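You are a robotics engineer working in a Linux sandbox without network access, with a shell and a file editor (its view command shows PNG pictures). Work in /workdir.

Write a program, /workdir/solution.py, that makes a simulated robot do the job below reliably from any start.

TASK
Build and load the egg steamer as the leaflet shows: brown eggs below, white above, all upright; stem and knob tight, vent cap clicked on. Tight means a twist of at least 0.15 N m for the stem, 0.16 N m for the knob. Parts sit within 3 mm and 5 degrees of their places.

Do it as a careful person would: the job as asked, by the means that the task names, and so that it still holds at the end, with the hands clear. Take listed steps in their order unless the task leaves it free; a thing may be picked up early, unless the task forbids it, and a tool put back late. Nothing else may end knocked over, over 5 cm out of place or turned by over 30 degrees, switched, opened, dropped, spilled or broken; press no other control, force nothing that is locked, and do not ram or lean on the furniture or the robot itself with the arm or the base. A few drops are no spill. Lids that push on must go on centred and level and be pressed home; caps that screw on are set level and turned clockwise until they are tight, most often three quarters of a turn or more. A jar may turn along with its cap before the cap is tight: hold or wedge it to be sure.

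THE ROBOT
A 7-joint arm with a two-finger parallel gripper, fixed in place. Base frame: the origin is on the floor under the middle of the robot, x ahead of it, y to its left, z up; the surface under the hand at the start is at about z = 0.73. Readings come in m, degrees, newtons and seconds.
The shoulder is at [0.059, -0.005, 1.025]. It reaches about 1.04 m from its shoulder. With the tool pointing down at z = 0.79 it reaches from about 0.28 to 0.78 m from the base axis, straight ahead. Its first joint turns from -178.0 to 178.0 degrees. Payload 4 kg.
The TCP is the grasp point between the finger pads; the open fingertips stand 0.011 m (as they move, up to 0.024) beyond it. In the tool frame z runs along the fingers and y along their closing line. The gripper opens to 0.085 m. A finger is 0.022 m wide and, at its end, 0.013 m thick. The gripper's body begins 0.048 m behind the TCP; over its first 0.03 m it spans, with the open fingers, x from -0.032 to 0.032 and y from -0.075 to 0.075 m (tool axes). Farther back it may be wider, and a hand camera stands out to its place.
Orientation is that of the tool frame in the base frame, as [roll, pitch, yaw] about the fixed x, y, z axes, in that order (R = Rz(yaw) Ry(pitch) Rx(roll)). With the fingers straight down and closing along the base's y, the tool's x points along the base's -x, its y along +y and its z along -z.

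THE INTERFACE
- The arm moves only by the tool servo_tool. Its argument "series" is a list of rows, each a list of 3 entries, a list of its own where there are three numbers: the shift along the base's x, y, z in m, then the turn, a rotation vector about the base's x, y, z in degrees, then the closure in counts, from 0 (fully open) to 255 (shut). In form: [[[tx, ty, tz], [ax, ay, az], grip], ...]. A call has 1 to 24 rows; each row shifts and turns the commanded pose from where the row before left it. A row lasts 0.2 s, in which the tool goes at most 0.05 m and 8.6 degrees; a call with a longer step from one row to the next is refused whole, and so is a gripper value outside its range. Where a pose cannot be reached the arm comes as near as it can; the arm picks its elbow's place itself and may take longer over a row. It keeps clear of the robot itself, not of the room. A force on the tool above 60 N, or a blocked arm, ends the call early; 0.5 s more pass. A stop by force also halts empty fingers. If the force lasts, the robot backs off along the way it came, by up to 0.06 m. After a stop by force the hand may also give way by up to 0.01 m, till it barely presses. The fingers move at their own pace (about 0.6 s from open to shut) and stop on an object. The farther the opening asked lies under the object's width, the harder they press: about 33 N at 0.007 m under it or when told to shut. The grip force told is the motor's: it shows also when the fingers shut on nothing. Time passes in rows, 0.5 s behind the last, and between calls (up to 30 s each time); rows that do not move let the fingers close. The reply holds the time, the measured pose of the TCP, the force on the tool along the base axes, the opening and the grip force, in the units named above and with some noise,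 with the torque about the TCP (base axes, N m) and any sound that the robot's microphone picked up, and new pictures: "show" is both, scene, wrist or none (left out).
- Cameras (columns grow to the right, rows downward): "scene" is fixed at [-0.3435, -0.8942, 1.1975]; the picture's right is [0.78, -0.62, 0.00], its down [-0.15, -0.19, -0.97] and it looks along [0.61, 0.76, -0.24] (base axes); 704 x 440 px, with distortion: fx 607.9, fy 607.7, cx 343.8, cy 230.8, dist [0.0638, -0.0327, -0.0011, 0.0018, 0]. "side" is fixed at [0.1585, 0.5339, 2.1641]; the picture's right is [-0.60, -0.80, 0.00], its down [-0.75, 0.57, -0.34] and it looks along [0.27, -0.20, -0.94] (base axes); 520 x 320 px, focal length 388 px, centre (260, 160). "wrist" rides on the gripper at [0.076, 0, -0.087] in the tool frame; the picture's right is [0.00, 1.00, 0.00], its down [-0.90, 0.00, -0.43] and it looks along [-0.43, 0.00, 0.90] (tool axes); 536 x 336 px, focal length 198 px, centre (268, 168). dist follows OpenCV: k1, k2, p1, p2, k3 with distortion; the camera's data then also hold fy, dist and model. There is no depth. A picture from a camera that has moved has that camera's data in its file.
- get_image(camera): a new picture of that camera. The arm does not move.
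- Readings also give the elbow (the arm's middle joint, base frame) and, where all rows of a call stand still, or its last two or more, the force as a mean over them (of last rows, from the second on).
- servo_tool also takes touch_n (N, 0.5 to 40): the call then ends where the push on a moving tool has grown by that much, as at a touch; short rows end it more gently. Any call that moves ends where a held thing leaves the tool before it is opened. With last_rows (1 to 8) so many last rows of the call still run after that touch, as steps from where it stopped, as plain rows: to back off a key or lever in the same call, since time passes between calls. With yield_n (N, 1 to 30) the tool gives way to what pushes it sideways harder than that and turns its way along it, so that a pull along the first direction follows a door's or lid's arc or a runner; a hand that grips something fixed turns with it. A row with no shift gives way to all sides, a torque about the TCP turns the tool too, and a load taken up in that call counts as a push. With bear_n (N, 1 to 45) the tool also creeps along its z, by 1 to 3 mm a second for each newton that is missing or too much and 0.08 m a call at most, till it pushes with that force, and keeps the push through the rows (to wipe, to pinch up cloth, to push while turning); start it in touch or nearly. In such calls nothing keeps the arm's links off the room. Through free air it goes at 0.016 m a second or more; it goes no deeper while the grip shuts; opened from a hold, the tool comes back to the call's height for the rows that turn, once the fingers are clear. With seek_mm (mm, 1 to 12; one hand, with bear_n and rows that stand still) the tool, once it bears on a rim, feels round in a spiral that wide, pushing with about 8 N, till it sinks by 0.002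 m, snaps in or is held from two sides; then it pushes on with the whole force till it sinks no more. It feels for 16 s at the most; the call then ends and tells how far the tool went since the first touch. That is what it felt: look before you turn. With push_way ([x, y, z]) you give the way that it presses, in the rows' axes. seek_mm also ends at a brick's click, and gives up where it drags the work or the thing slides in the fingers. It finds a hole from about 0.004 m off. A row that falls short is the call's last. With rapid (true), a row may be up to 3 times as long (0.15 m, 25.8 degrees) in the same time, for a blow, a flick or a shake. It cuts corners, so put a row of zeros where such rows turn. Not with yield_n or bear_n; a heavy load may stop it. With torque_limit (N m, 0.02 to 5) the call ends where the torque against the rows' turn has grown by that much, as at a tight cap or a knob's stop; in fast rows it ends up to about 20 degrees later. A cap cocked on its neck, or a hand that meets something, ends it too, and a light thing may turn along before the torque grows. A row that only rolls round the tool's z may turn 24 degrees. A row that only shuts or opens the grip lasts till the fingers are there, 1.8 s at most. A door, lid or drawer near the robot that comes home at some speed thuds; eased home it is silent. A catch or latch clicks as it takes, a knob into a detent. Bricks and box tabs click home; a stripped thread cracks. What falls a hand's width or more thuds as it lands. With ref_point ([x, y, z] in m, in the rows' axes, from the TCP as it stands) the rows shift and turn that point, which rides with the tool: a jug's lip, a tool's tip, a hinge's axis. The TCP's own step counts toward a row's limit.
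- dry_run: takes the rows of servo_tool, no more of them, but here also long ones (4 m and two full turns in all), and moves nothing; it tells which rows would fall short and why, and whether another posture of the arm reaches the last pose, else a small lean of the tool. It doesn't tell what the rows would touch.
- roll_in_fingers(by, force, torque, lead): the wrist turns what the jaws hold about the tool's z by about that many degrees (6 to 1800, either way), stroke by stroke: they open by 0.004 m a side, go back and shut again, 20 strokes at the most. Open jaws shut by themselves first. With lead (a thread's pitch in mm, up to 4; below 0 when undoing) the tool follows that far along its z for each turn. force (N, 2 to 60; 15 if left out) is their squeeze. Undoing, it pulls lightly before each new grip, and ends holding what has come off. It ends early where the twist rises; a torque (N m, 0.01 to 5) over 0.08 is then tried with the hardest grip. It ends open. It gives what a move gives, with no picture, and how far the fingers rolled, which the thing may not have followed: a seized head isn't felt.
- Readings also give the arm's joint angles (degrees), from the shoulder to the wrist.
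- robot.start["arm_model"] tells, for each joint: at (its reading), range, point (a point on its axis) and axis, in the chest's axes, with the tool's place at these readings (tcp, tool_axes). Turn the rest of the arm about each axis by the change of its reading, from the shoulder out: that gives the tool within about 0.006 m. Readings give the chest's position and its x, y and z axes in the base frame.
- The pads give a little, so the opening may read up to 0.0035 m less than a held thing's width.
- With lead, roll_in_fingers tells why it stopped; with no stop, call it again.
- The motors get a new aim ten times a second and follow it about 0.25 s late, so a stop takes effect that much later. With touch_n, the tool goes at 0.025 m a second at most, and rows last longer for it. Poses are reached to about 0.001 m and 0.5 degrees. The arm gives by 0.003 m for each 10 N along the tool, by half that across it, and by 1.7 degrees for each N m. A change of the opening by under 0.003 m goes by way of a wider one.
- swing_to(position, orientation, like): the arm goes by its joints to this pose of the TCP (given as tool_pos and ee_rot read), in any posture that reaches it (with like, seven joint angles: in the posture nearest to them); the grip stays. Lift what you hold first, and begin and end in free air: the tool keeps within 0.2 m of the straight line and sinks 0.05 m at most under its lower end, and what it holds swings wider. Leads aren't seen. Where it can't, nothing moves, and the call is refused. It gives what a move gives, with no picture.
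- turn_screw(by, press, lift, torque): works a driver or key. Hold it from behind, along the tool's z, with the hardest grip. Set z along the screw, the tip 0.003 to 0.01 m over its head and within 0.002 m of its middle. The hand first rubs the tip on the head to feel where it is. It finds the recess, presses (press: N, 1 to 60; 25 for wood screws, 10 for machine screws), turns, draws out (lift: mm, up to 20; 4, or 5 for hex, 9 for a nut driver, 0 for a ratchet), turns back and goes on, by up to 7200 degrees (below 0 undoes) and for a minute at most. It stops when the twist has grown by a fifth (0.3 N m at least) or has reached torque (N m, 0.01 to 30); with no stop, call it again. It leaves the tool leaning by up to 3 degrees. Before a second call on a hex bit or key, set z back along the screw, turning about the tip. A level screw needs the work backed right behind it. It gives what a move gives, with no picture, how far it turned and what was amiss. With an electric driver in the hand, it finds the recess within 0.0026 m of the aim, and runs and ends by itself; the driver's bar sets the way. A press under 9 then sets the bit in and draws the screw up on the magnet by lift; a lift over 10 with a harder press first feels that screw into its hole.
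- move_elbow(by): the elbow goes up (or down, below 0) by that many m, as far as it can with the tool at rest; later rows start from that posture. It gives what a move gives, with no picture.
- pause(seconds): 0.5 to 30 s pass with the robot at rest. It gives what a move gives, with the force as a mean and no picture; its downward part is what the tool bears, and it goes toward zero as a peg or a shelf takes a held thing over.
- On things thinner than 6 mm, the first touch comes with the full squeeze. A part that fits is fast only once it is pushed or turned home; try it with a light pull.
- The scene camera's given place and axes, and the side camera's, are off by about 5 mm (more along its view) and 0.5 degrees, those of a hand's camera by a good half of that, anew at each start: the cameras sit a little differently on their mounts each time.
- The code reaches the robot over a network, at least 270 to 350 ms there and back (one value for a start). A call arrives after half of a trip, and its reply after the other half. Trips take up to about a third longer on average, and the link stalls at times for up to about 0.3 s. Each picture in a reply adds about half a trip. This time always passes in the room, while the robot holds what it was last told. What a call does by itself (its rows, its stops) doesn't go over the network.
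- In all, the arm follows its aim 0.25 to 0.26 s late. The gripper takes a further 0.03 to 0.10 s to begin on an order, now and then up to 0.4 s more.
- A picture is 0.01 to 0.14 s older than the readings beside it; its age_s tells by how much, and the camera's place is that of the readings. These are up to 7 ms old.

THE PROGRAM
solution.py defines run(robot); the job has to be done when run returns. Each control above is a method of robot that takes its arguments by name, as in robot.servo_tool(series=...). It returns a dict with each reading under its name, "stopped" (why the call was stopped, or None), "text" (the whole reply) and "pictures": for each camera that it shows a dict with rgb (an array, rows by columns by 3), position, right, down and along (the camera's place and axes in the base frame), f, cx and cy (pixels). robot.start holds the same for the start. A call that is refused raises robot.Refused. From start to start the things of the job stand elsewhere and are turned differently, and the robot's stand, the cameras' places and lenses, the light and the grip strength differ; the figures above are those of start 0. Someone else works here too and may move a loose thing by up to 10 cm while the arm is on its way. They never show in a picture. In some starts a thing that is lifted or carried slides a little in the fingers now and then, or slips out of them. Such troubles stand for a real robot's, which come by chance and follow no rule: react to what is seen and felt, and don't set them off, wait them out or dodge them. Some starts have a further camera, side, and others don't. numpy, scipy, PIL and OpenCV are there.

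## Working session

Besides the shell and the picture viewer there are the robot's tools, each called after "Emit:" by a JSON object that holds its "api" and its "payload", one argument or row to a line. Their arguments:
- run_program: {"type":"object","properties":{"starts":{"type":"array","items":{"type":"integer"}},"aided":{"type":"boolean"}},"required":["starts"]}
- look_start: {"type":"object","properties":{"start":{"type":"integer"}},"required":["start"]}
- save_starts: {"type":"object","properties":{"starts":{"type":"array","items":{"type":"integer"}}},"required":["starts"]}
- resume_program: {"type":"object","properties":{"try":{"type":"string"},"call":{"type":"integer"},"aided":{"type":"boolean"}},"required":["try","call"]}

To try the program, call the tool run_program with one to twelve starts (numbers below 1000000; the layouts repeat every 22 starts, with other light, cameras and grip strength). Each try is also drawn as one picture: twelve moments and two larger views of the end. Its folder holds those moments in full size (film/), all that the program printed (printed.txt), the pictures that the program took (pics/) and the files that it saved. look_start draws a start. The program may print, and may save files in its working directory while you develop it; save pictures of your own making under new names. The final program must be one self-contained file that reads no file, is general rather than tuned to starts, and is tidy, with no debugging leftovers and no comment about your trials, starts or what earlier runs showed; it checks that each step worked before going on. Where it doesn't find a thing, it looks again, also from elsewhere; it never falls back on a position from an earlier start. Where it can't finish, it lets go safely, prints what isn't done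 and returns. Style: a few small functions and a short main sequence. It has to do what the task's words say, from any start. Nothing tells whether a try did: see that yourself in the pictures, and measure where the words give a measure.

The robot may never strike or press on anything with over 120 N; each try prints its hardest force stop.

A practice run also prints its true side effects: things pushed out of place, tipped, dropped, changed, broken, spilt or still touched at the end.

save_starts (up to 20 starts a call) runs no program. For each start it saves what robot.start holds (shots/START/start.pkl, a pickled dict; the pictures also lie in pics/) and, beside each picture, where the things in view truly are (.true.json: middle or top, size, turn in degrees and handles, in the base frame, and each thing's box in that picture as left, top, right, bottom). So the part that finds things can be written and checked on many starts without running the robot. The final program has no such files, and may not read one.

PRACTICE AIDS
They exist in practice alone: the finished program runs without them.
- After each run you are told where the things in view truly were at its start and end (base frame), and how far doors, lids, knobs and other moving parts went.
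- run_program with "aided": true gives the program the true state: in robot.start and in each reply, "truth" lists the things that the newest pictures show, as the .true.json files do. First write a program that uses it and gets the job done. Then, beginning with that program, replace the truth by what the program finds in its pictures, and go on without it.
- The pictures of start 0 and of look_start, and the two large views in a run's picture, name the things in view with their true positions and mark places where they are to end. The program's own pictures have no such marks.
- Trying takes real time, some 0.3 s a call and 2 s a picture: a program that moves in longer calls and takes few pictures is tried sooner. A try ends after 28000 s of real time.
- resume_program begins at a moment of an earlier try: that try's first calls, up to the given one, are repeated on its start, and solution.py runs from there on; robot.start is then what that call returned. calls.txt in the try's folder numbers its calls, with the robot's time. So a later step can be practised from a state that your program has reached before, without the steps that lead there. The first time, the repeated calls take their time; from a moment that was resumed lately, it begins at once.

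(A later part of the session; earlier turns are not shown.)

Emit:
{"api": "run_program", "payload": {
  "starts": [89,90,92,93,94,95,96,97,99,100,101,103],
  "aided": true
}}

```text
start 89: the program ran to its end; ended at 2028 s after 965 calls; force stops 0; side effects: none; picture: runs/031_start89/film.png
truly, at the start (base frame, m): steamer pan middle [0.563, 0.116, 0.757], turned -94.0 degrees; egg rack middle [0.816, 0.478, 0.741], turned -30.0 degrees; egg rack middle [0.786, 0.233, 0.741], turned -92.0 degrees; large egg middle [0.471, 0.588, 0.758], turned -90.0 degrees; large egg middle [0.46, 0.45, 0.758], turned -179.0 degrees; large egg middle [0.548, 0.385, 0.765], turned -96.0 degrees; large egg middle [0.541, 0.322, 0.765], turned -96.0 degrees; large egg middle [0.539, 0.606, 0.758], turned 113.0 degrees; large egg middle [0.641, 0.582, 0.758], turned 0.0 degrees; large egg middle [0.611, 0.378, 0.765], turned -96.0 degrees; large egg middle [0.444, 0.53, 0.751], turned 79.0 degrees; steamer dome middle [0.71, -0.146, 0.81], turned -7.0 degrees; stem middle [0.738, 0.008, 0.769], turned -150.0 degrees; knob middle [0.524, -0.058, 0.74], turned -152.0 degrees; vent cap middle [0.555, -0.133, 0.737], turned -52.0 degrees; red checked towel middle [0.561, -0.374, 0.75]
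truly, at the end (base frame, m): steamer pan middle [0.562, 0.116, 0.757], turned -94.0 degrees; egg rack middle [0.562, 0.117, 0.828], turned -2.0 degrees; egg rack middle [0.561, 0.117, 0.761], turned -4.0 degrees; large egg middle [0.52, 0.082, 0.767], turned -106.0 degrees; large egg middle [0.596, 0.076, 0.768], turned 127.0 degrees; large egg middle [0.526, 0.158, 0.767], turned 7.0 degrees; large egg middle [0.602, 0.152, 0.767], turned -128.0 degrees; large egg middle [0.523, 0.08, 0.834], turned 122.0 degrees; large egg middle [0.602, 0.154, 0.835], turned -151.0 degrees; large egg middle [0.525, 0.156, 0.835], turned -27.0 degrees; large egg middle [0.599, 0.077, 0.835], turned 24.0 degrees; steamer dome middle [0.562, 0.118, 0.832], turned -4.0 degrees; stem middle [0.562, 0.116, 0.811], turned -163.0 degrees; knob middle [0.562, 0.116, 0.849], turned -161.0 degrees; vent cap middle [0.562, 0.118, 0.912], turned -57.0 degrees; leaflet middle [0.985, 0.085, 0.863], turned -90.0 degrees
1727 Setback: the dome has left the fingers
1774 Setback: the arm was stopped (stopped in row 3: the held thing left the tool; the commande
wall 2639

start 90: the program ran to its end; ended at 1660 s after 815 calls; force stops 0; side effects: none; picture: runs/031_start90/film.png
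truly, at the start (base frame, m): steamer pan middle [0.538, 0.08, 0.757], turned -90.0 degrees; egg rack middle [0.8, 0.421, 0.741], turned -9.0 degrees; egg rack middle [0.713, 0.215, 0.741], turned -90.0 degrees; large egg middle [0.392, 0.437, 0.758], turned 167.0 degrees; large egg middle [0.481, 0.382, 0.765], turned -85.0 degrees; large egg middle [0.411, 0.247, 0.758], turned -96.0 degrees; large egg middle [0.493, 0.257, 0.765], turned -85.0 degrees; large egg middle [0.541, 0.527, 0.758], turned -120.0 degrees; large egg middle [0.545, 0.388, 0.765], turned -85.0 degrees; large egg middle [0.551, 0.325, 0.765], turned -85.0 degrees; large egg middle [0.557, 0.263, 0.765], turned -85.0 degrees; steamer dome middle [0.621, -0.185, 0.81], turned -123.0 degrees; stem middle [0.441, -0.23, 0.769], turned 34.0 degrees; knob middle [0.404, 0.004, 0.74], turned -89.0 degrees; vent cap middle [0.44, -0.124, 0.737], turned 11.0 degrees; red checked towel middle [0.511, -0.424, 0.75]
truly, at the end (base frame, m): steamer pan middle [0.539, 0.079, 0.757], turned -90.0 degrees; egg rack middle [0.54, 0.079, 0.828], turned -89.0 degrees; egg rack middle [0.539, 0.079, 0.761], turned 0.0 degrees; large egg middle [0.501, 0.117, 0.767], turned 123.0 degrees; large egg middle [0.5, 0.041, 0.768], turned -71.0 degrees; large egg middle [0.577, 0.04, 0.767], turned -124.0 degrees; large egg middle [0.577, 0.117, 0.767], turned -57.0 degrees; large egg middle [0.577, 0.118, 0.835], turned -111.0 degrees; large egg middle [0.503, 0.04, 0.835], turned -27.0 degrees; large egg middle [0.501, 0.117, 0.835], turned -37.0 degrees; large egg middle [0.579, 0.042, 0.835], turned -40.0 degrees; steamer dome middle [0.54, 0.079, 0.832], turned -128.0 degrees; stem middle [0.539, 0.079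, 0.811], turned 21.0 degrees; knob middle [0.539, 0.079, 0.849], turned -114.0 degrees; vent cap middle [0.54, 0.079, 0.912], turned 8.0 degrees; leaflet middle [0.934, 0.058, 0.863], turned -95.0 degrees
wall 2070

start 92: the program ran to its end; ended at 1662 s after 777 calls; force stops 0; side effects: none; picture: runs/031_start92/film.png
truly, at the start (base frame, m): steamer pan middle [0.519, 0.094, 0.757], turned -88.0 degrees; egg rack middle [0.722, 0.45, 0.741], turned 70.0 degrees; egg rack middle [0.751, 0.115, 0.741], turned -93.0 degrees; large egg middle [0.471, 0.464, 0.765], turned -90.0 degrees; large egg middle [0.412, 0.475, 0.758], turned -176.0 degrees; large egg middle [0.471, 0.338, 0.765], turned -90.0 degrees; large egg middle [0.471, 0.275, 0.765], turned -90.0 degrees; large egg middle [0.533, 0.536, 0.758], turned -97.0 degrees; large egg middle [0.535, 0.401, 0.765], turned -90.0 degrees; large egg middle [0.398, 0.341, 0.758], turned 108.0 degrees; large egg middle [0.535, 0.275, 0.765], turned -90.0 degrees; steamer dome middle [0.69, -0.178, 0.81], turned 106.0 degrees; stem middle [0.491, -0.088, 0.769], turned 39.0 degrees; knob middle [0.547, -0.115, 0.74], turned 2.0 degrees; vent cap middle [0.448, -0.178, 0.737], turned 175.0 degrees; egg holder middle [0.503, 0.37, 0.74], turned -90.0 degrees
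truly, at the end (base frame, m): steamer pan middle [0.518, 0.094, 0.757], turned -88.0 degrees; egg rack middle [0.518, 0.094, 0.828], turned 0.0 degrees; egg rack middle [0.517, 0.094, 0.761], turned -179.0 degrees; large egg middle [0.48, 0.055, 0.768], turned -154.0 degrees; large egg middle [0.478, 0.131, 0.767], turned 170.0 degrees; large egg middle [0.556, 0.056, 0.767], turned -168.0 degrees; large egg middle [0.554, 0.133, 0.768], turned -95.0 degrees; large egg middle [0.48, 0.056, 0.834], turned -124.0 degrees; large egg middle [0.556, 0.132, 0.835], turned 167.0 degrees; large egg middle [0.48, 0.132, 0.834], turned 34.0 degrees; large egg middle [0.556, 0.056, 0.835], turned -135.0 degrees; steamer dome middle [0.52, 0.093, 0.832], turned 109.0 degrees; stem middle [0.518, 0.094, 0.811], turned 30.0 degrees; knob middle [0.518, 0.094, 0.849], turned 0.0 degrees; vent cap middle [0.52, 0.093, 0.912], turned 178.0 degrees; leaflet middle [0.957, 0.078, 0.863], turned -88.0 degrees
wall 2094

start 93: the program ran to its end; ended at 1727 s after 781 calls; force stops 0; side effects: none; picture: runs/031_start93/film.png
truly, at the start (base frame, m): steamer pan middle [0.431, 0.089, 0.757], turned -91.0 degrees; egg rack middle [0.622, 0.424, 0.741], turned 68.0 degrees; egg rack middle [0.652, 0.203, 0.741], turned -91.0 degrees; large egg middle [0.386, 0.456, 0.765], turned -87.0 degrees; large egg middle [0.39, 0.393, 0.765], turned -87.0 degrees; large egg middle [0.393, 0.33, 0.765], turned -87.0 degrees; large egg middle [0.31, 0.302, 0.758], turned -137.0 degrees; large egg middle [0.45, 0.459, 0.765], turned -87.0 degrees; large egg middle [0.453, 0.396, 0.765], turned -87.0 degrees; large egg middle [0.449, 0.53, 0.758], turned -2.0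 degrees; large egg middle [0.46, 0.27, 0.765], turned -87.0 degrees; steamer dome middle [0.583, -0.168, 0.81], turned 90.0 degrees; stem middle [0.367, -0.258, 0.769], turned 80.0 degrees; knob middle [0.372, -0.14, 0.74], turned -3.0 degrees; vent cap middle [0.504, -0.296, 0.737], turned 31.0 degrees
truly, at the end (base frame, m): steamer pan middle [0.43, 0.089, 0.757], turned -91.0 degrees; egg rack middle [0.43, 0.09, 0.828], turned 0.0 degrees; egg rack middle [0.43, 0.09, 0.761], turned -91.0 degrees; large egg middle [0.391, 0.052, 0.767], turned -80.0 degrees; large egg middle [0.393, 0.129, 0.767], turned 77.0 degrees; large egg middle [0.469, 0.127, 0.767], turned -103.0 degrees; large egg middle [0.467, 0.05, 0.767], turned -170.0 degrees; large egg middle [0.468, 0.128, 0.835], turned 140.0 degrees; large egg middle [0.391, 0.128, 0.835], turned -23.0 degrees; large egg middle [0.392, 0.052, 0.835], turned 1.0 degrees; large egg middle [0.468, 0.052, 0.835], turned -6.0 degrees; steamer dome middle [0.43, 0.091, 0.832], turned 91.0 degrees; stem middle [0.43, 0.089, 0.811], turned 67.0 degrees; knob middle [0.43, 0.089, 0.849], turned -39.0 degrees; vent cap middle [0.43, 0.091, 0.912], turned 28.0 degrees; leaflet middle [0.859, 0.145, 0.863], turned -91.0 degrees
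wall 2316

start 94: the program ran to its end; ended at 1801 s after 861 calls; force stops 0; side effects: none; picture: runs/031_start94/film.png
truly, at the start (base frame, m): steamer pan middle [0.474, 0.112, 0.757], turned -84.0 degrees; egg rack middle [0.684, 0.508, 0.741], turned -91.0 degrees; egg rack middle [0.686, 0.221, 0.741], turned -91.0 degrees; large egg middle [0.47, 0.582, 0.758], turned 103.0 degrees; large egg middle [0.622, 0.367, 0.758], turned -127.0 degrees; large egg middle [0.421, 0.389, 0.765], turned -90.0 degrees; large egg middle [0.362, 0.308, 0.758], turned 33.0 degrees; large egg middle [0.549, 0.554, 0.758], turned -14.0 degrees; large egg middle [0.354, 0.534, 0.758], turned 145.0 degrees; large egg middle [0.485, 0.389, 0.765], turned -90.0 degrees; large egg middle [0.485, 0.326, 0.765], turned -90.0 degrees; steamer dome middle [0.688, -0.153, 0.81], turned 82.0 degrees; stem middle [0.408, -0.057, 0.769], turned 44.0 degrees; knob middle [0.381, -0.175, 0.74], turned 96.0 degrees; vent cap middle [0.455, -0.183, 0.737], turned 129.0 degrees
truly, at the end (base frame, m): steamer pan middle [0.474, 0.112, 0.757], turned -84.0 degrees; egg rack middle [0.473, 0.112, 0.828], turned -174.0 degrees; egg rack middle [0.474, 0.112, 0.761], turned -175.0 degrees; large egg middle [0.44, 0.071, 0.768], turned 71.0 degrees; large egg middle [0.432, 0.147, 0.768], turned 155.0 degrees; large egg middle [0.516, 0.078, 0.768], turned -153.0 degrees; large egg middle [0.508, 0.154, 0.767], turned 62.0 degrees; large egg middle [0.507, 0.154, 0.835], turned 105.0 degrees; large egg middle [0.44, 0.07, 0.835], turned 50.0 degrees; large egg middle [0.431, 0.146, 0.835], turned -2.0 degrees; large egg middle [0.515, 0.078, 0.835], turned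 -34.0 degrees; steamer dome middle [0.473, 0.112, 0.832], turned 117.0 degrees; stem middle [0.474, 0.112, 0.811], turned 38.0 degrees; knob middle [0.474, 0.112, 0.849], turned 92.0 degrees; vent cap middle [0.473, 0.112, 0.912], turned 133.0 degrees; leaflet middle [0.886, 0.204, 0.863], turned -91.0 degrees
1576 Setback: it found no way there; nothing moved
1580 Setback: the arm did not reach a pose
wall 2178

start 95: the program ran to its end; ended at 1982 s after 932 calls; force stops 0; side effects: none; picture: runs/031_start95/film.png
truly, at the start (base frame, m): steamer pan middle [0.459, 0.107, 0.757], turned -93.0 degrees; egg rack middle [0.776, 0.486, 0.741], turned -83.0 degrees; egg rack middle [0.663, 0.265, 0.741], turned -90.0 degrees; large egg middle [0.421, 0.514, 0.765], turned -90.0 degrees; large egg middle [0.421, 0.451, 0.765], turned -90.0 degrees; large egg middle [0.361, 0.494, 0.758], turned -172.0 degrees; large egg middle [0.421, 0.325, 0.765], turned -90.0 degrees; large egg middle [0.597, 0.463, 0.751], turned -79.0 degrees; large egg middle [0.434, 0.591, 0.758], turned 156.0 degrees; large egg middle [0.609, 0.555, 0.758], turned -148.0 degrees; large egg middle [0.485, 0.325, 0.765], turned -90.0 degrees; steamer dome middle [0.615, -0.151, 0.81], turned -163.0 degrees; stem middle [0.617, 0.108, 0.769], turned -34.0 degrees; knob middle [0.449, -0.16, 0.74], turned -9.0 degrees; vent cap middle [0.398, -0.068, 0.737], turned -163.0 degrees; egg holder middle [0.453, 0.42, 0.74], turned -90.0 degrees
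truly, at the end (base frame, m): steamer pan middle [0.46, 0.106, 0.757], turned -93.0 degrees; egg rack middle [0.461, 0.106, 0.828], turned 177.0 degrees; egg rack middle [0.461, 0.106, 0.761], turned 177.0 degrees; large egg middle [0.421, 0.07, 0.767], turned -105.0 degrees; large egg middle [0.425, 0.147, 0.768], turned -33.0 degrees; large egg middle [0.497, 0.066, 0.768], turned -53.0 degrees; large egg middle [0.501, 0.142, 0.768], turned 173.0 degrees; large egg middle [0.497, 0.066, 0.835], turned 2.0 degrees; large egg middle [0.421, 0.07, 0.835], turned 145.0 degrees; large egg middle [0.501, 0.142, 0.835], turned 73.0 degrees; large egg middle [0.424, 0.146, 0.835], turned -174.0 degrees; steamer dome middle [0.461, 0.106, 0.832], turned -156.0 degrees; stem middle [0.46, 0.106, 0.811], turned -43.0 degrees; knob middle [0.46, 0.106, 0.849], turned -9.0 degrees; vent cap middle [0.461, 0.106, 0.912], turned -164.0 degrees; leaflet middle [0.881, 0.158, 0.863], turned -96.0 degrees
wall 2389

start 96: the program ran to its end; ended at 1735 s after 839 calls; force stops 0; side effects: none; picture: runs/031_start96/film.png
truly, at the start (base frame, m): steamer pan middle [0.532, 0.195, 0.757], turned -89.0 degrees; egg rack middle [0.725, 0.528, 0.741], turned -15.0 degrees; egg rack middle [0.713, 0.315, 0.741], turned -90.0 degrees; large egg middle [0.393, 0.609, 0.758], turned 165.0 degrees; large egg middle [0.471, 0.501, 0.765], turned -90.0 degrees; large egg middle [0.471, 0.438, 0.765], turned -90.0 degrees; large egg middle [0.471, 0.375, 0.765], turned -90.0 degrees; large egg middle [0.578, 0.631, 0.758], turned 178.0 degrees; large egg middle [0.507, 0.621, 0.758], turned -91.0 degrees; large egg middle [0.535, 0.438, 0.765], turned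 -90.0 degrees; large egg middle [0.535, 0.375, 0.765], turned -90.0 degrees; steamer dome middle [0.691, -0.104, 0.81], turned -83.0 degrees; stem middle [0.546, 0.031, 0.769], turned 161.0 degrees; knob middle [0.666, 0.058, 0.74], turned 29.0 degrees; vent cap middle [0.433, -0.039, 0.737], turned -141.0 degrees
truly, at the end (base frame, m): steamer pan middle [0.532, 0.193, 0.757], turned -89.0 degrees; egg rack middle [0.532, 0.192, 0.828], turned -88.0 degrees; egg rack middle [0.532, 0.192, 0.761], turned -180.0 degrees; large egg middle [0.494, 0.154, 0.767], turned 102.0 degrees; large egg middle [0.57, 0.231, 0.767], turned -101.0 degrees; large egg middle [0.493, 0.23, 0.768], turned 173.0 degrees; large egg middle [0.57, 0.154, 0.767], turned -101.0 degrees; large egg middle [0.569, 0.231, 0.834], turned 13.0 degrees; large egg middle [0.495, 0.153, 0.834], turned -55.0 degrees; large egg middle [0.493, 0.229, 0.835], turned 175.0 degrees; large egg middle [0.571, 0.155, 0.834], turned -32.0 degrees; steamer dome middle [0.533, 0.193, 0.832], turned -84.0 degrees; stem middle [0.532, 0.193, 0.811], turned 151.0 degrees; knob middle [0.532, 0.193, 0.849], turned 16.0 degrees; vent cap middle [0.533, 0.193, 0.912], turned -146.0 degrees; leaflet middle [0.941, 0.132, 0.863], turned -99.0 degrees
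wall 2146

start 97: the program ran to its end; ended at 1787 s after 867 calls; force stops 0; side effects: none; picture: runs/031_start97/film.png
truly, at the start (base frame, m): steamer pan middle [0.521, 0.132, 0.757], turned -91.0 degrees; egg rack middle [0.758, 0.522, 0.741], turned 90.0 degrees; egg rack middle [0.726, 0.261, 0.741], turned -96.0 degrees; large egg middle [0.538, 0.592, 0.758], turned 19.0 degrees; large egg middle [0.461, 0.446, 0.765], turned -92.0 degrees; large egg middle [0.459, 0.383, 0.765], turned -92.0 degrees; large egg middle [0.457, 0.32, 0.765], turned -92.0 degrees; large egg middle [0.437, 0.599, 0.758], turned 25.0 degrees; large egg middle [0.525, 0.444, 0.765], turned -92.0 degrees; large egg middle [0.523, 0.381, 0.765], turned -92.0 degrees; large egg middle [0.62, 0.479, 0.758], turned -94.0 degrees; steamer dome middle [0.694, -0.131, 0.81], turned -161.0 degrees; stem middle [0.767, 0.078, 0.769], turned -151.0 degrees; knob middle [0.505, -0.114, 0.74], turned 6.0 degrees; vent cap middle [0.454, -0.061, 0.737], turned -37.0 degrees; egg holder middle [0.492, 0.413, 0.74], turned -92.0 degrees
truly, at the end (base frame, m): steamer pan middle [0.52, 0.133, 0.757], turned -91.0 degrees; egg rack middle [0.519, 0.133, 0.828], turned 0.0 degrees; egg rack middle [0.519, 0.133, 0.761], turned -1.0 degrees; large egg middle [0.48, 0.096, 0.767], turned -12.0 degrees; large egg middle [0.481, 0.172, 0.768], turned -3.0 degrees; large egg middle [0.556, 0.094, 0.768], turned -104.0 degrees; large egg middle [0.558, 0.171, 0.768], turned -141.0 degrees; large egg middle [0.482, 0.095, 0.835], turned 23.0 degrees; large egg middle [0.481, 0.171, 0.835], turned -167.0 degrees; large egg middle [0.558, 0.095, 0.835], turned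 -48.0 degrees; large egg middle [0.558, 0.171, 0.835], turned -98.0 degrees; steamer dome middle [0.521, 0.132, 0.832], turned -156.0 degrees; stem middle [0.52, 0.133, 0.811], turned 151.0 degrees; knob middle [0.52, 0.133, 0.849], turned -5.0 degrees; vent cap middle [0.521, 0.132, 0.912], turned -38.0 degrees; leaflet middle [0.953, 0.056, 0.863], turned -93.0 degrees
1339 Setback: the white egg is not where it was
wall 2183

start 99: the program ran to its end; ended at 1803 s after 863 calls; force stops 0; side effects: none; picture: runs/031_start99/film.png
truly, at the start (base frame, m): steamer pan middle [0.538, 0.08, 0.757], turned -90.0 degrees; egg rack middle [0.749, 0.428, 0.741], turned -95.0 degrees; egg rack middle [0.713, 0.215, 0.741], turned -90.0 degrees; large egg middle [0.471, 0.464, 0.765], turned -90.0 degrees; large egg middle [0.471, 0.401, 0.765], turned -90.0 degrees; large egg middle [0.471, 0.338, 0.765], turned -90.0 degrees; large egg middle [0.471, 0.275, 0.765], turned -90.0 degrees; large egg middle [0.614, 0.471, 0.758], turned -93.0 degrees; large egg middle [0.568, 0.533, 0.758], turned -83.0 degrees; large egg middle [0.535, 0.338, 0.765], turned -90.0 degrees; large egg middle [0.535, 0.275, 0.765], turned -90.0 degrees; steamer dome middle [0.699, -0.158, 0.81], turned -177.0 degrees; stem middle [0.418, -0.213, 0.769], turned 45.0 degrees; knob middle [0.525, -0.282, 0.74], turned 64.0 degrees; vent cap middle [0.498, -0.221, 0.737], turned 14.0 degrees; egg holder middle [0.503, 0.37, 0.74], turned -90.0 degrees
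truly, at the end (base frame, m): steamer pan middle [0.536, 0.08, 0.757], turned -90.0 degrees; egg rack middle [0.536, 0.081, 0.828], turned -89.0 degrees; egg rack middle [0.536, 0.08, 0.761], turned 0.0 degrees; large egg middle [0.498, 0.042, 0.767], turned 12.0 degrees; large egg middle [0.497, 0.118, 0.767], turned -33.0 degrees; large egg middle [0.574, 0.118, 0.767], turned -78.0 degrees; large egg middle [0.574, 0.042, 0.767], turned -101.0 degrees; large egg middle [0.499, 0.042, 0.835], turned -77.0 degrees; large egg middle [0.573, 0.12, 0.835], turned 100.0 degrees; large egg middle [0.575, 0.044, 0.835], turned -19.0 degrees; large egg middle [0.497, 0.118, 0.835], turned -121.0 degrees; steamer dome middle [0.536, 0.08, 0.832], turned -175.0 degrees; stem middle [0.536, 0.08, 0.811], turned 36.0 degrees; knob middle [0.536, 0.08, 0.849], turned 55.0 degrees; vent cap middle [0.536, 0.08, 0.913], turned 12.0 degrees; leaflet middle [0.912, -0.014, 0.863], turned -90.0 degrees
140 Setback: the fingers did not get the rack
700 Setback: the arm was stopped (stopped in row 2: the held thing left the tool; the commande
wall 2147

start 100: the program ran to its end; ended at 2032 s after 1041 calls; force stops 0; side effects: none; picture: runs/031_start100/film.png
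truly, at the start (base frame, m): steamer pan middle [0.588, 0.13, 0.757], turned -90.0 degrees; egg rack middle [0.81, 0.483, 0.741], turned 81.0 degrees; egg rack middle [0.766, 0.27, 0.741], turned -90.0 degrees; large egg middle [0.521, 0.515, 0.765], turned -90.0 degrees; large egg middle [0.557, 0.586, 0.758], turned -83.0 degrees; large egg middle [0.521, 0.389, 0.765], turned -90.0 degrees; large egg middle [0.461, 0.448, 0.758], turned -91.0 degrees; large egg middle [0.585, 0.515, 0.765], turned -90.0 degrees; large egg middle [0.585, 0.452, 0.765], turned -90.0 degrees; large egg middle [0.585, 0.389, 0.765], turned -90.0 degrees; large egg middle [0.585, 0.326, 0.765], turned -90.0 degrees; steamer dome middle [0.739, -0.123, 0.81], turned 81.0 degrees; stem middle [0.746, 0.052, 0.769], turned 8.0 degrees; knob middle [0.521, -0.044, 0.74], turned -130.0 degrees; vent cap middle [0.508, -0.191, 0.737], turned 42.0 degrees; red checked towel middle [0.561, -0.374, 0.75]
truly, at the end (base frame, m): steamer pan middle [0.589, 0.129, 0.757], turned -90.0 degrees; egg rack middle [0.589, 0.129, 0.828], turned 90.0 degrees; egg rack middle [0.588, 0.129, 0.761], turned -1.0 degrees; large egg middle [0.55, 0.091, 0.768], turned -73.0 degrees; large egg middle [0.626, 0.09, 0.768], turned -21.0 degrees; large egg middle [0.627, 0.167, 0.767], turned -102.0 degrees; large egg middle [0.55, 0.167, 0.767], turned -102.0 degrees; large egg middle [0.627, 0.167, 0.834], turned -123.0 degrees; large egg middle [0.55, 0.091, 0.835], turned -58.0 degrees; large egg middle [0.551, 0.167, 0.835], turned -31.0 degrees; large egg middle [0.627, 0.09, 0.835], turned -37.0 degrees; steamer dome middle [0.589, 0.129, 0.832], turned 88.0 degrees; stem middle [0.589, 0.129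, 0.811], turned 7.0 degrees; knob middle [0.589, 0.129, 0.849], turned -143.0 degrees; vent cap middle [0.589, 0.129, 0.912], turned 38.0 degrees; leaflet middle [0.973, 0.04, 0.863], turned -91.0 degrees
1915 Setback: the fingers did not get the vent cap
wall 2487

start 101: the program ran to its end; ended at 1792 s after 865 calls; force stops 0; side effects: none; picture: runs/031_start101/film.png
truly, at the start (base frame, m): steamer pan middle [0.537, 0.133, 0.757], turned 82.0 degrees; egg rack middle [0.795, 0.53, 0.741], turned -158.0 degrees; egg rack middle [0.78, 0.27, 0.741], turned -92.0 degrees; large egg middle [0.464, 0.494, 0.758], turned -87.0 degrees; large egg middle [0.521, 0.451, 0.765], turned -90.0 degrees; large egg middle [0.521, 0.388, 0.765], turned -90.0 degrees; large egg middle [0.521, 0.325, 0.765], turned -90.0 degrees; large egg middle [0.565, 0.576, 0.758], turned -119.0 degrees; large egg middle [0.585, 0.451, 0.765], turned -90.0 degrees; large egg middle [0.585, 0.388, 0.765], turned -90.0 degrees; large egg middle [0.585, 0.325, 0.765], turned -90.0 degrees; steamer dome middle [0.734, -0.126, 0.81], turned -100.0 degrees; stem middle [0.502, -0.239, 0.769], turned 48.0 degrees; knob middle [0.596, -0.134, 0.74], turned -13.0 degrees; vent cap middle [0.56, -0.068, 0.737], turned -5.0 degrees
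truly, at the end (base frame, m): steamer pan middle [0.534, 0.131, 0.757], turned 82.0 degrees; egg rack middle [0.534, 0.131, 0.828], turned -98.0 degrees; egg rack middle [0.534, 0.131, 0.761], turned -9.0 degrees; large egg middle [0.578, 0.163, 0.767], turned 3.0 degrees; large egg middle [0.491, 0.099, 0.768], turned -105.0 degrees; large egg middle [0.502, 0.174, 0.767], turned 160.0 degrees; large egg middle [0.566, 0.087, 0.767], turned -87.0 degrees; large egg middle [0.576, 0.163, 0.835], turned 56.0 degrees; large egg middle [0.49, 0.098, 0.835], turned -30.0 degrees; large egg middle [0.566, 0.088, 0.834], turned -42.0 degrees; large egg middle [0.501, 0.173, 0.835], turned -83.0 degrees; steamer dome middle [0.534, 0.13, 0.832], turned -101.0 degrees; stem middle [0.534, 0.131, 0.811], turned 29.0 degrees; knob middle [0.534, 0.131, 0.849], turned 28.0 degrees; vent cap middle [0.534, 0.13, 0.913], turned 2.0 degrees; leaflet middle [0.998, 0.046, 0.863], turned -91.0 degrees
1401 Setback: the arm was stopped (stopped in row 3: the held thing left the tool; the commande
wall 2391

start 103: the program ran to its end; ended at 1801 s after 881 calls; force stops 0; side effects: none; picture: runs/031_start103/film.png
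truly, at the start (base frame, m): steamer pan middle [0.522, 0.184, 0.757], turned -90.0 degrees; egg rack middle [0.78, 0.559, 0.741], turned 55.0 degrees; egg rack middle [0.717, 0.263, 0.741], turned -91.0 degrees; large egg middle [0.41, 0.442, 0.758], turned 91.0 degrees; large egg middle [0.516, 0.631, 0.758], turned -13.0 degrees; large egg middle [0.486, 0.423, 0.765], turned -86.0 degrees; large egg middle [0.491, 0.361, 0.765], turned -86.0 degrees; large egg middle [0.54, 0.554, 0.765], turned -86.0 degrees; large egg middle [0.545, 0.491, 0.765], turned -86.0 degrees; large egg middle [0.55, 0.428, 0.765], turned -86.0 degrees; large egg middle [0.414, 0.576, 0.758], turned -4.0 degrees; steamer dome middle [0.675, -0.069, 0.81], turned 92.0 degrees; stem middle [0.691, 0.065, 0.769], turned 80.0 degrees; knob middle [0.442, -0.065, 0.74], turned 149.0 degrees; vent cap middle [0.524, -0.069, 0.737], turned 131.0 degrees; egg holder middle [0.516, 0.457, 0.74], turned -86.0 degrees
truly, at the end (base frame, m): steamer pan middle [0.522, 0.185, 0.757], turned -90.0 degrees; egg rack middle [0.522, 0.186, 0.828], turned 1.0 degrees; egg rack middle [0.523, 0.186, 0.761], turned -1.0 degrees; large egg middle [0.561, 0.223, 0.767], turned 100.0 degrees; large egg middle [0.484, 0.148, 0.767], turned -35.0 degrees; large egg middle [0.56, 0.147, 0.768], turned -166.0 degrees; large egg middle [0.485, 0.224, 0.767], turned -12.0 degrees; large egg middle [0.485, 0.147, 0.834], turned -33.0 degrees; large egg middle [0.56, 0.225, 0.835], turned -7.0 degrees; large egg middle [0.561, 0.149, 0.835], turned -27.0 degrees; large egg middle [0.483, 0.223, 0.834], turned -100.0 degrees; steamer dome middle [0.523, 0.186, 0.832], turned 86.0 degrees; stem middle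 [0.522, 0.185, 0.811], turned 69.0 degrees; knob middle [0.522, 0.185, 0.849], turned 139.0 degrees; vent cap middle [0.523, 0.186, 0.912], turned 132.0 degrees; leaflet middle [0.947, 0.182, 0.863], turned -93.0 degrees
wall 2412
```

```bash
cd /workdir && ls && ls runs | tail -20 && wc -l src/*.py
```

```text
build.sh
cal0.py
dev.py
edit.py
kin.py
last.py
lib0.py
lib1.py
m18.npy
meas1.py
mont.py
pics
qs.py
resume.py
runs
shots
solution.py
src
src_v2
src_v3
src_v4
src_v5
start0
sumr.py
t1.py
t10.py
t11.py
t12.py
t13.py
t14.py
t15.py
t16.py
t17.py
t18.py
t19.py
t2.py
t20.py
t21.py
t22.py
t23.py
t24.py
t25.py
t26.py
t27.py
t28.py
t29.py
t3.py
t30.py
t31.py
t32.py
t33.py
t34.py
t4.py
t5.py
t6.py
t7.py
t8.py
t9.py
truth.py
v
vis0.py
029_start73
029_start76
029_start79
029_start80
029_start82
029_start83
029_start84
030_start79
031_start100
031_start101
031_start103
031_start89
031_start90
031_start92
031_start93
031_start94
031_start95
031_start96
031_start97
031_start99
  168 src/arm.py
   42 src/collect.py
   85 src/debug.py
   31 src/exp1.py
   10 src/exp2.py
    9 src/faults.py
  599 src/job.py
  128 src/shapes.py
  206 src/vision.py
 1278 total
```

```bash
cd /workdir && python3 sumr.py 031 2>&1 | tail -60; python3 t34.py 031 2>&1 | tail -40
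```

```text
031_start100 yaw 2:0.5 4:0.0 7:5.5,2.1 9:0.2 10:-0.1,0.6,2.8 | dome [1.9, 1.9, 0.2, 0.4, 0.3] | push 1p 3p 5ppp 6p 8p 10ppp 11p 13p  TT
      eggs [6, 6] 2/2 4/4 2/1 8/5 3/2 5/3 2/1 2/3 2/2 0/1 3/3 2/1 | 2/0 1/1 4/1 5/1 2/0 0/1 3/1 5/0 3/0 2/1 4/1 4/1
031_start101 yaw 2:0.6 4:0.2 7:2.3 9:0.6 10:-0.1 | dome [0.9, 1.0, 2.2, 2.2, 0.8] | push 1pp 3p 5pp 6p 8p 10pp 11p 13p  TT
      eggs [4, 5] 2/0 2/0 4/4 2/1 | 1/1 2/1 1/1 3/0
031_start103 yaw 2:0.4 4:-0.4 7:3.0 9:1.0 10:2.9,3.8 | dome [1.6, 2.0, 1.2, 1.3, 1.1] | push 1p 3p 5pp 6p 8p 10ppp 11p 13p  TT
      eggs [5, 5] 1/1 2/1 4/1 6/4 1/1 2/1 4/1 1/2 | 1/1 1/1 5/1 2/1 2/1 2/1 2/1 4/1
031_start89/ yaw 2:-2.7,0.4 4:0.0 7:8.7,2.7 9:1.2 10:1.3,0.5 | dome [1.2, 1.3, 1.3, 1.2] | push 1p 3p 5pp 6p 8p 10ppp 11p 13p  TT
      eggs [4, 6] 1/1 1/1 1/0 3/2 | 4/4 5/4 2/4 4/1 4/4 3/3 4/1 1/0
031_start90/ yaw 2:0.6 4:0.2 7:3.4 9:1.2 10:2.2 | dome [1.5, 1.6, 1.5, 1.0] | push 1p 3p 5pp 6pp 8p 10pp 11p 13p  TT
      eggs [4, 4] 2/0 2/1 3/2 1/1 | 2/0 1/1 2/0 3/1
031_start92/ yaw 2:0.3 4:-0.2 7:1.6 9:-2.1 10:-2.0 | dome [0.7, 0.8, 1.7, 1.7] | push 1p 3p 5pp 6p 8p 10pp 11p 13p  T-T
      eggs [4, 4] 1/0 2/0 2/1 1/0 | 0/0 1/1 2/0 0/0
031_start93/ yaw 2:0.5 4:0.0 7:3.3 9:1.4 10:2.3 | dome [1.6, 1.5, 1.6, 1.6] | push 1p 3p 5pp 6p 8p 10pp 11p 13p  TT
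      eggs [4, 4] 2/1 0/0 2/0 1/0 | 1/0 1/0 4/1 3/2
031_start94/ yaw 2:0.2 4:0.0 7:2.4 9:-0.3 10:1.1,1.2 | dome [0.8, 0.8, 0.4, 0.4] | push 1p 3p 5pp 6p 8p 10ppp 11p 13p  TT
      eggs [4, 5] 2/1 2/0 2/1 3/2 | 1/1 3/0 1/1 6/2 1/1 1/0 0/1 4/1
031_start95/ yaw 2:0.3 4:-0.4 7:3.0 9:0.1 10:-0.2 | dome [0.9, 1.0, 1.7, 1.9, 2.0, 2.2, 0.9] | push 1p 3p 5pp 6p 8p 10ppp 11p 13p  TT
      eggs [4, 6] 2/1 2/1 1/0 1/2 | 1/1 2/2 2/1 2/1
031_start96/ yaw 2:0.7 4:0.5 7:2.7 9:1.1 10:1.4 | dome [1.6, 1.5, 2.5, 2.5, 1.2] | push 1p 3p 5pp 6p 8p 10pp 11p 13p  TT
      eggs [4, 4] 2/0 1/0 2/0 2/1 | 1/0 1/0 3/2 4/1
031_start97/ yaw 2:0.6 4:0.2 7:2.7 9:0.7 10:1.5 | dome [1.8, 1.9, 0.7, 1.1, 1.0] | push 1pp 3p 5pp 6p 8p 10pp 11p 13p  TT
      eggs [4, 6] 1/0 3/1 1/0 2/1 | 1/0 0/0 1/1 2/1
031_start99/ yaw 2:0.7 4:0.5 7:2.6 9:1.0 10:1.4 | dome [2.1, 2.5, 0.5, 0.9, 0.9] | push 1p 3p 5pp 6p 8p 10pp 11p 13p  TT
      eggs [5, 4] 3/3 1/0 1/2 0/1 | 1/2 1/1 2/4 4/1
{4: (np.float64(-0.4), np.float64(0.2)), 9: (np.float64(-2.1), np.float64(0.6))}
brown 50 from upright 46 pick est 1.8 pick true 0.0 hand fit 1.4 hand true 1.4 final meas 2.5 final true 1.6 | others: final true 1.3
white 52 from upright 47 pick est 1.9 pick true 0.4 hand fit 1.2 hand true 1.2 final meas 2.7 final true 1.4 | others: final true 1.9
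start10 brown pick 0.7@-59 true 0 | hand 0.9@-119 true 0 | handtilt 0 | final 4.1@-153 true 4
start10 brown pick 5.7@-116 true 0 | hand 2.7@138 true 5 | handtilt 15 | final 7.5@88 true 5
start10 brown pick 1.7@-76 true 0 | hand 2.2@-63 true 4 | handtilt 1 | final 3.7@-125 true 4
start10 brown pick 5.0@-108 true 0 | hand 2.7@52 true 5 | handtilt 15 | final 6.1@78 true 4
start89 white pick 40.8@92 true 41 | hand 1.1@-122 true 4 | handtilt 31 | final 3.9@-145 true 4
start89 white pick 1.9@-154 true 0 | hand 1.8@-78 true 5 | handtilt 10 | final 5.0@-71 true 4
start89 white pick 1.5@-101 true 0 | hand 0.7@128 true 3 | handtilt 30 | final 2.0@-28 true 4
start99 brown pick 0.9@-132 true 0 | hand 0.5@145 true 0 | handtilt 0 | final 2.6@127 true 3
start99 white pick 1.3@-132 true 0 | hand 1.2@-125 true 1 | handtilt 10 | final 2.3@-111 true 4
```

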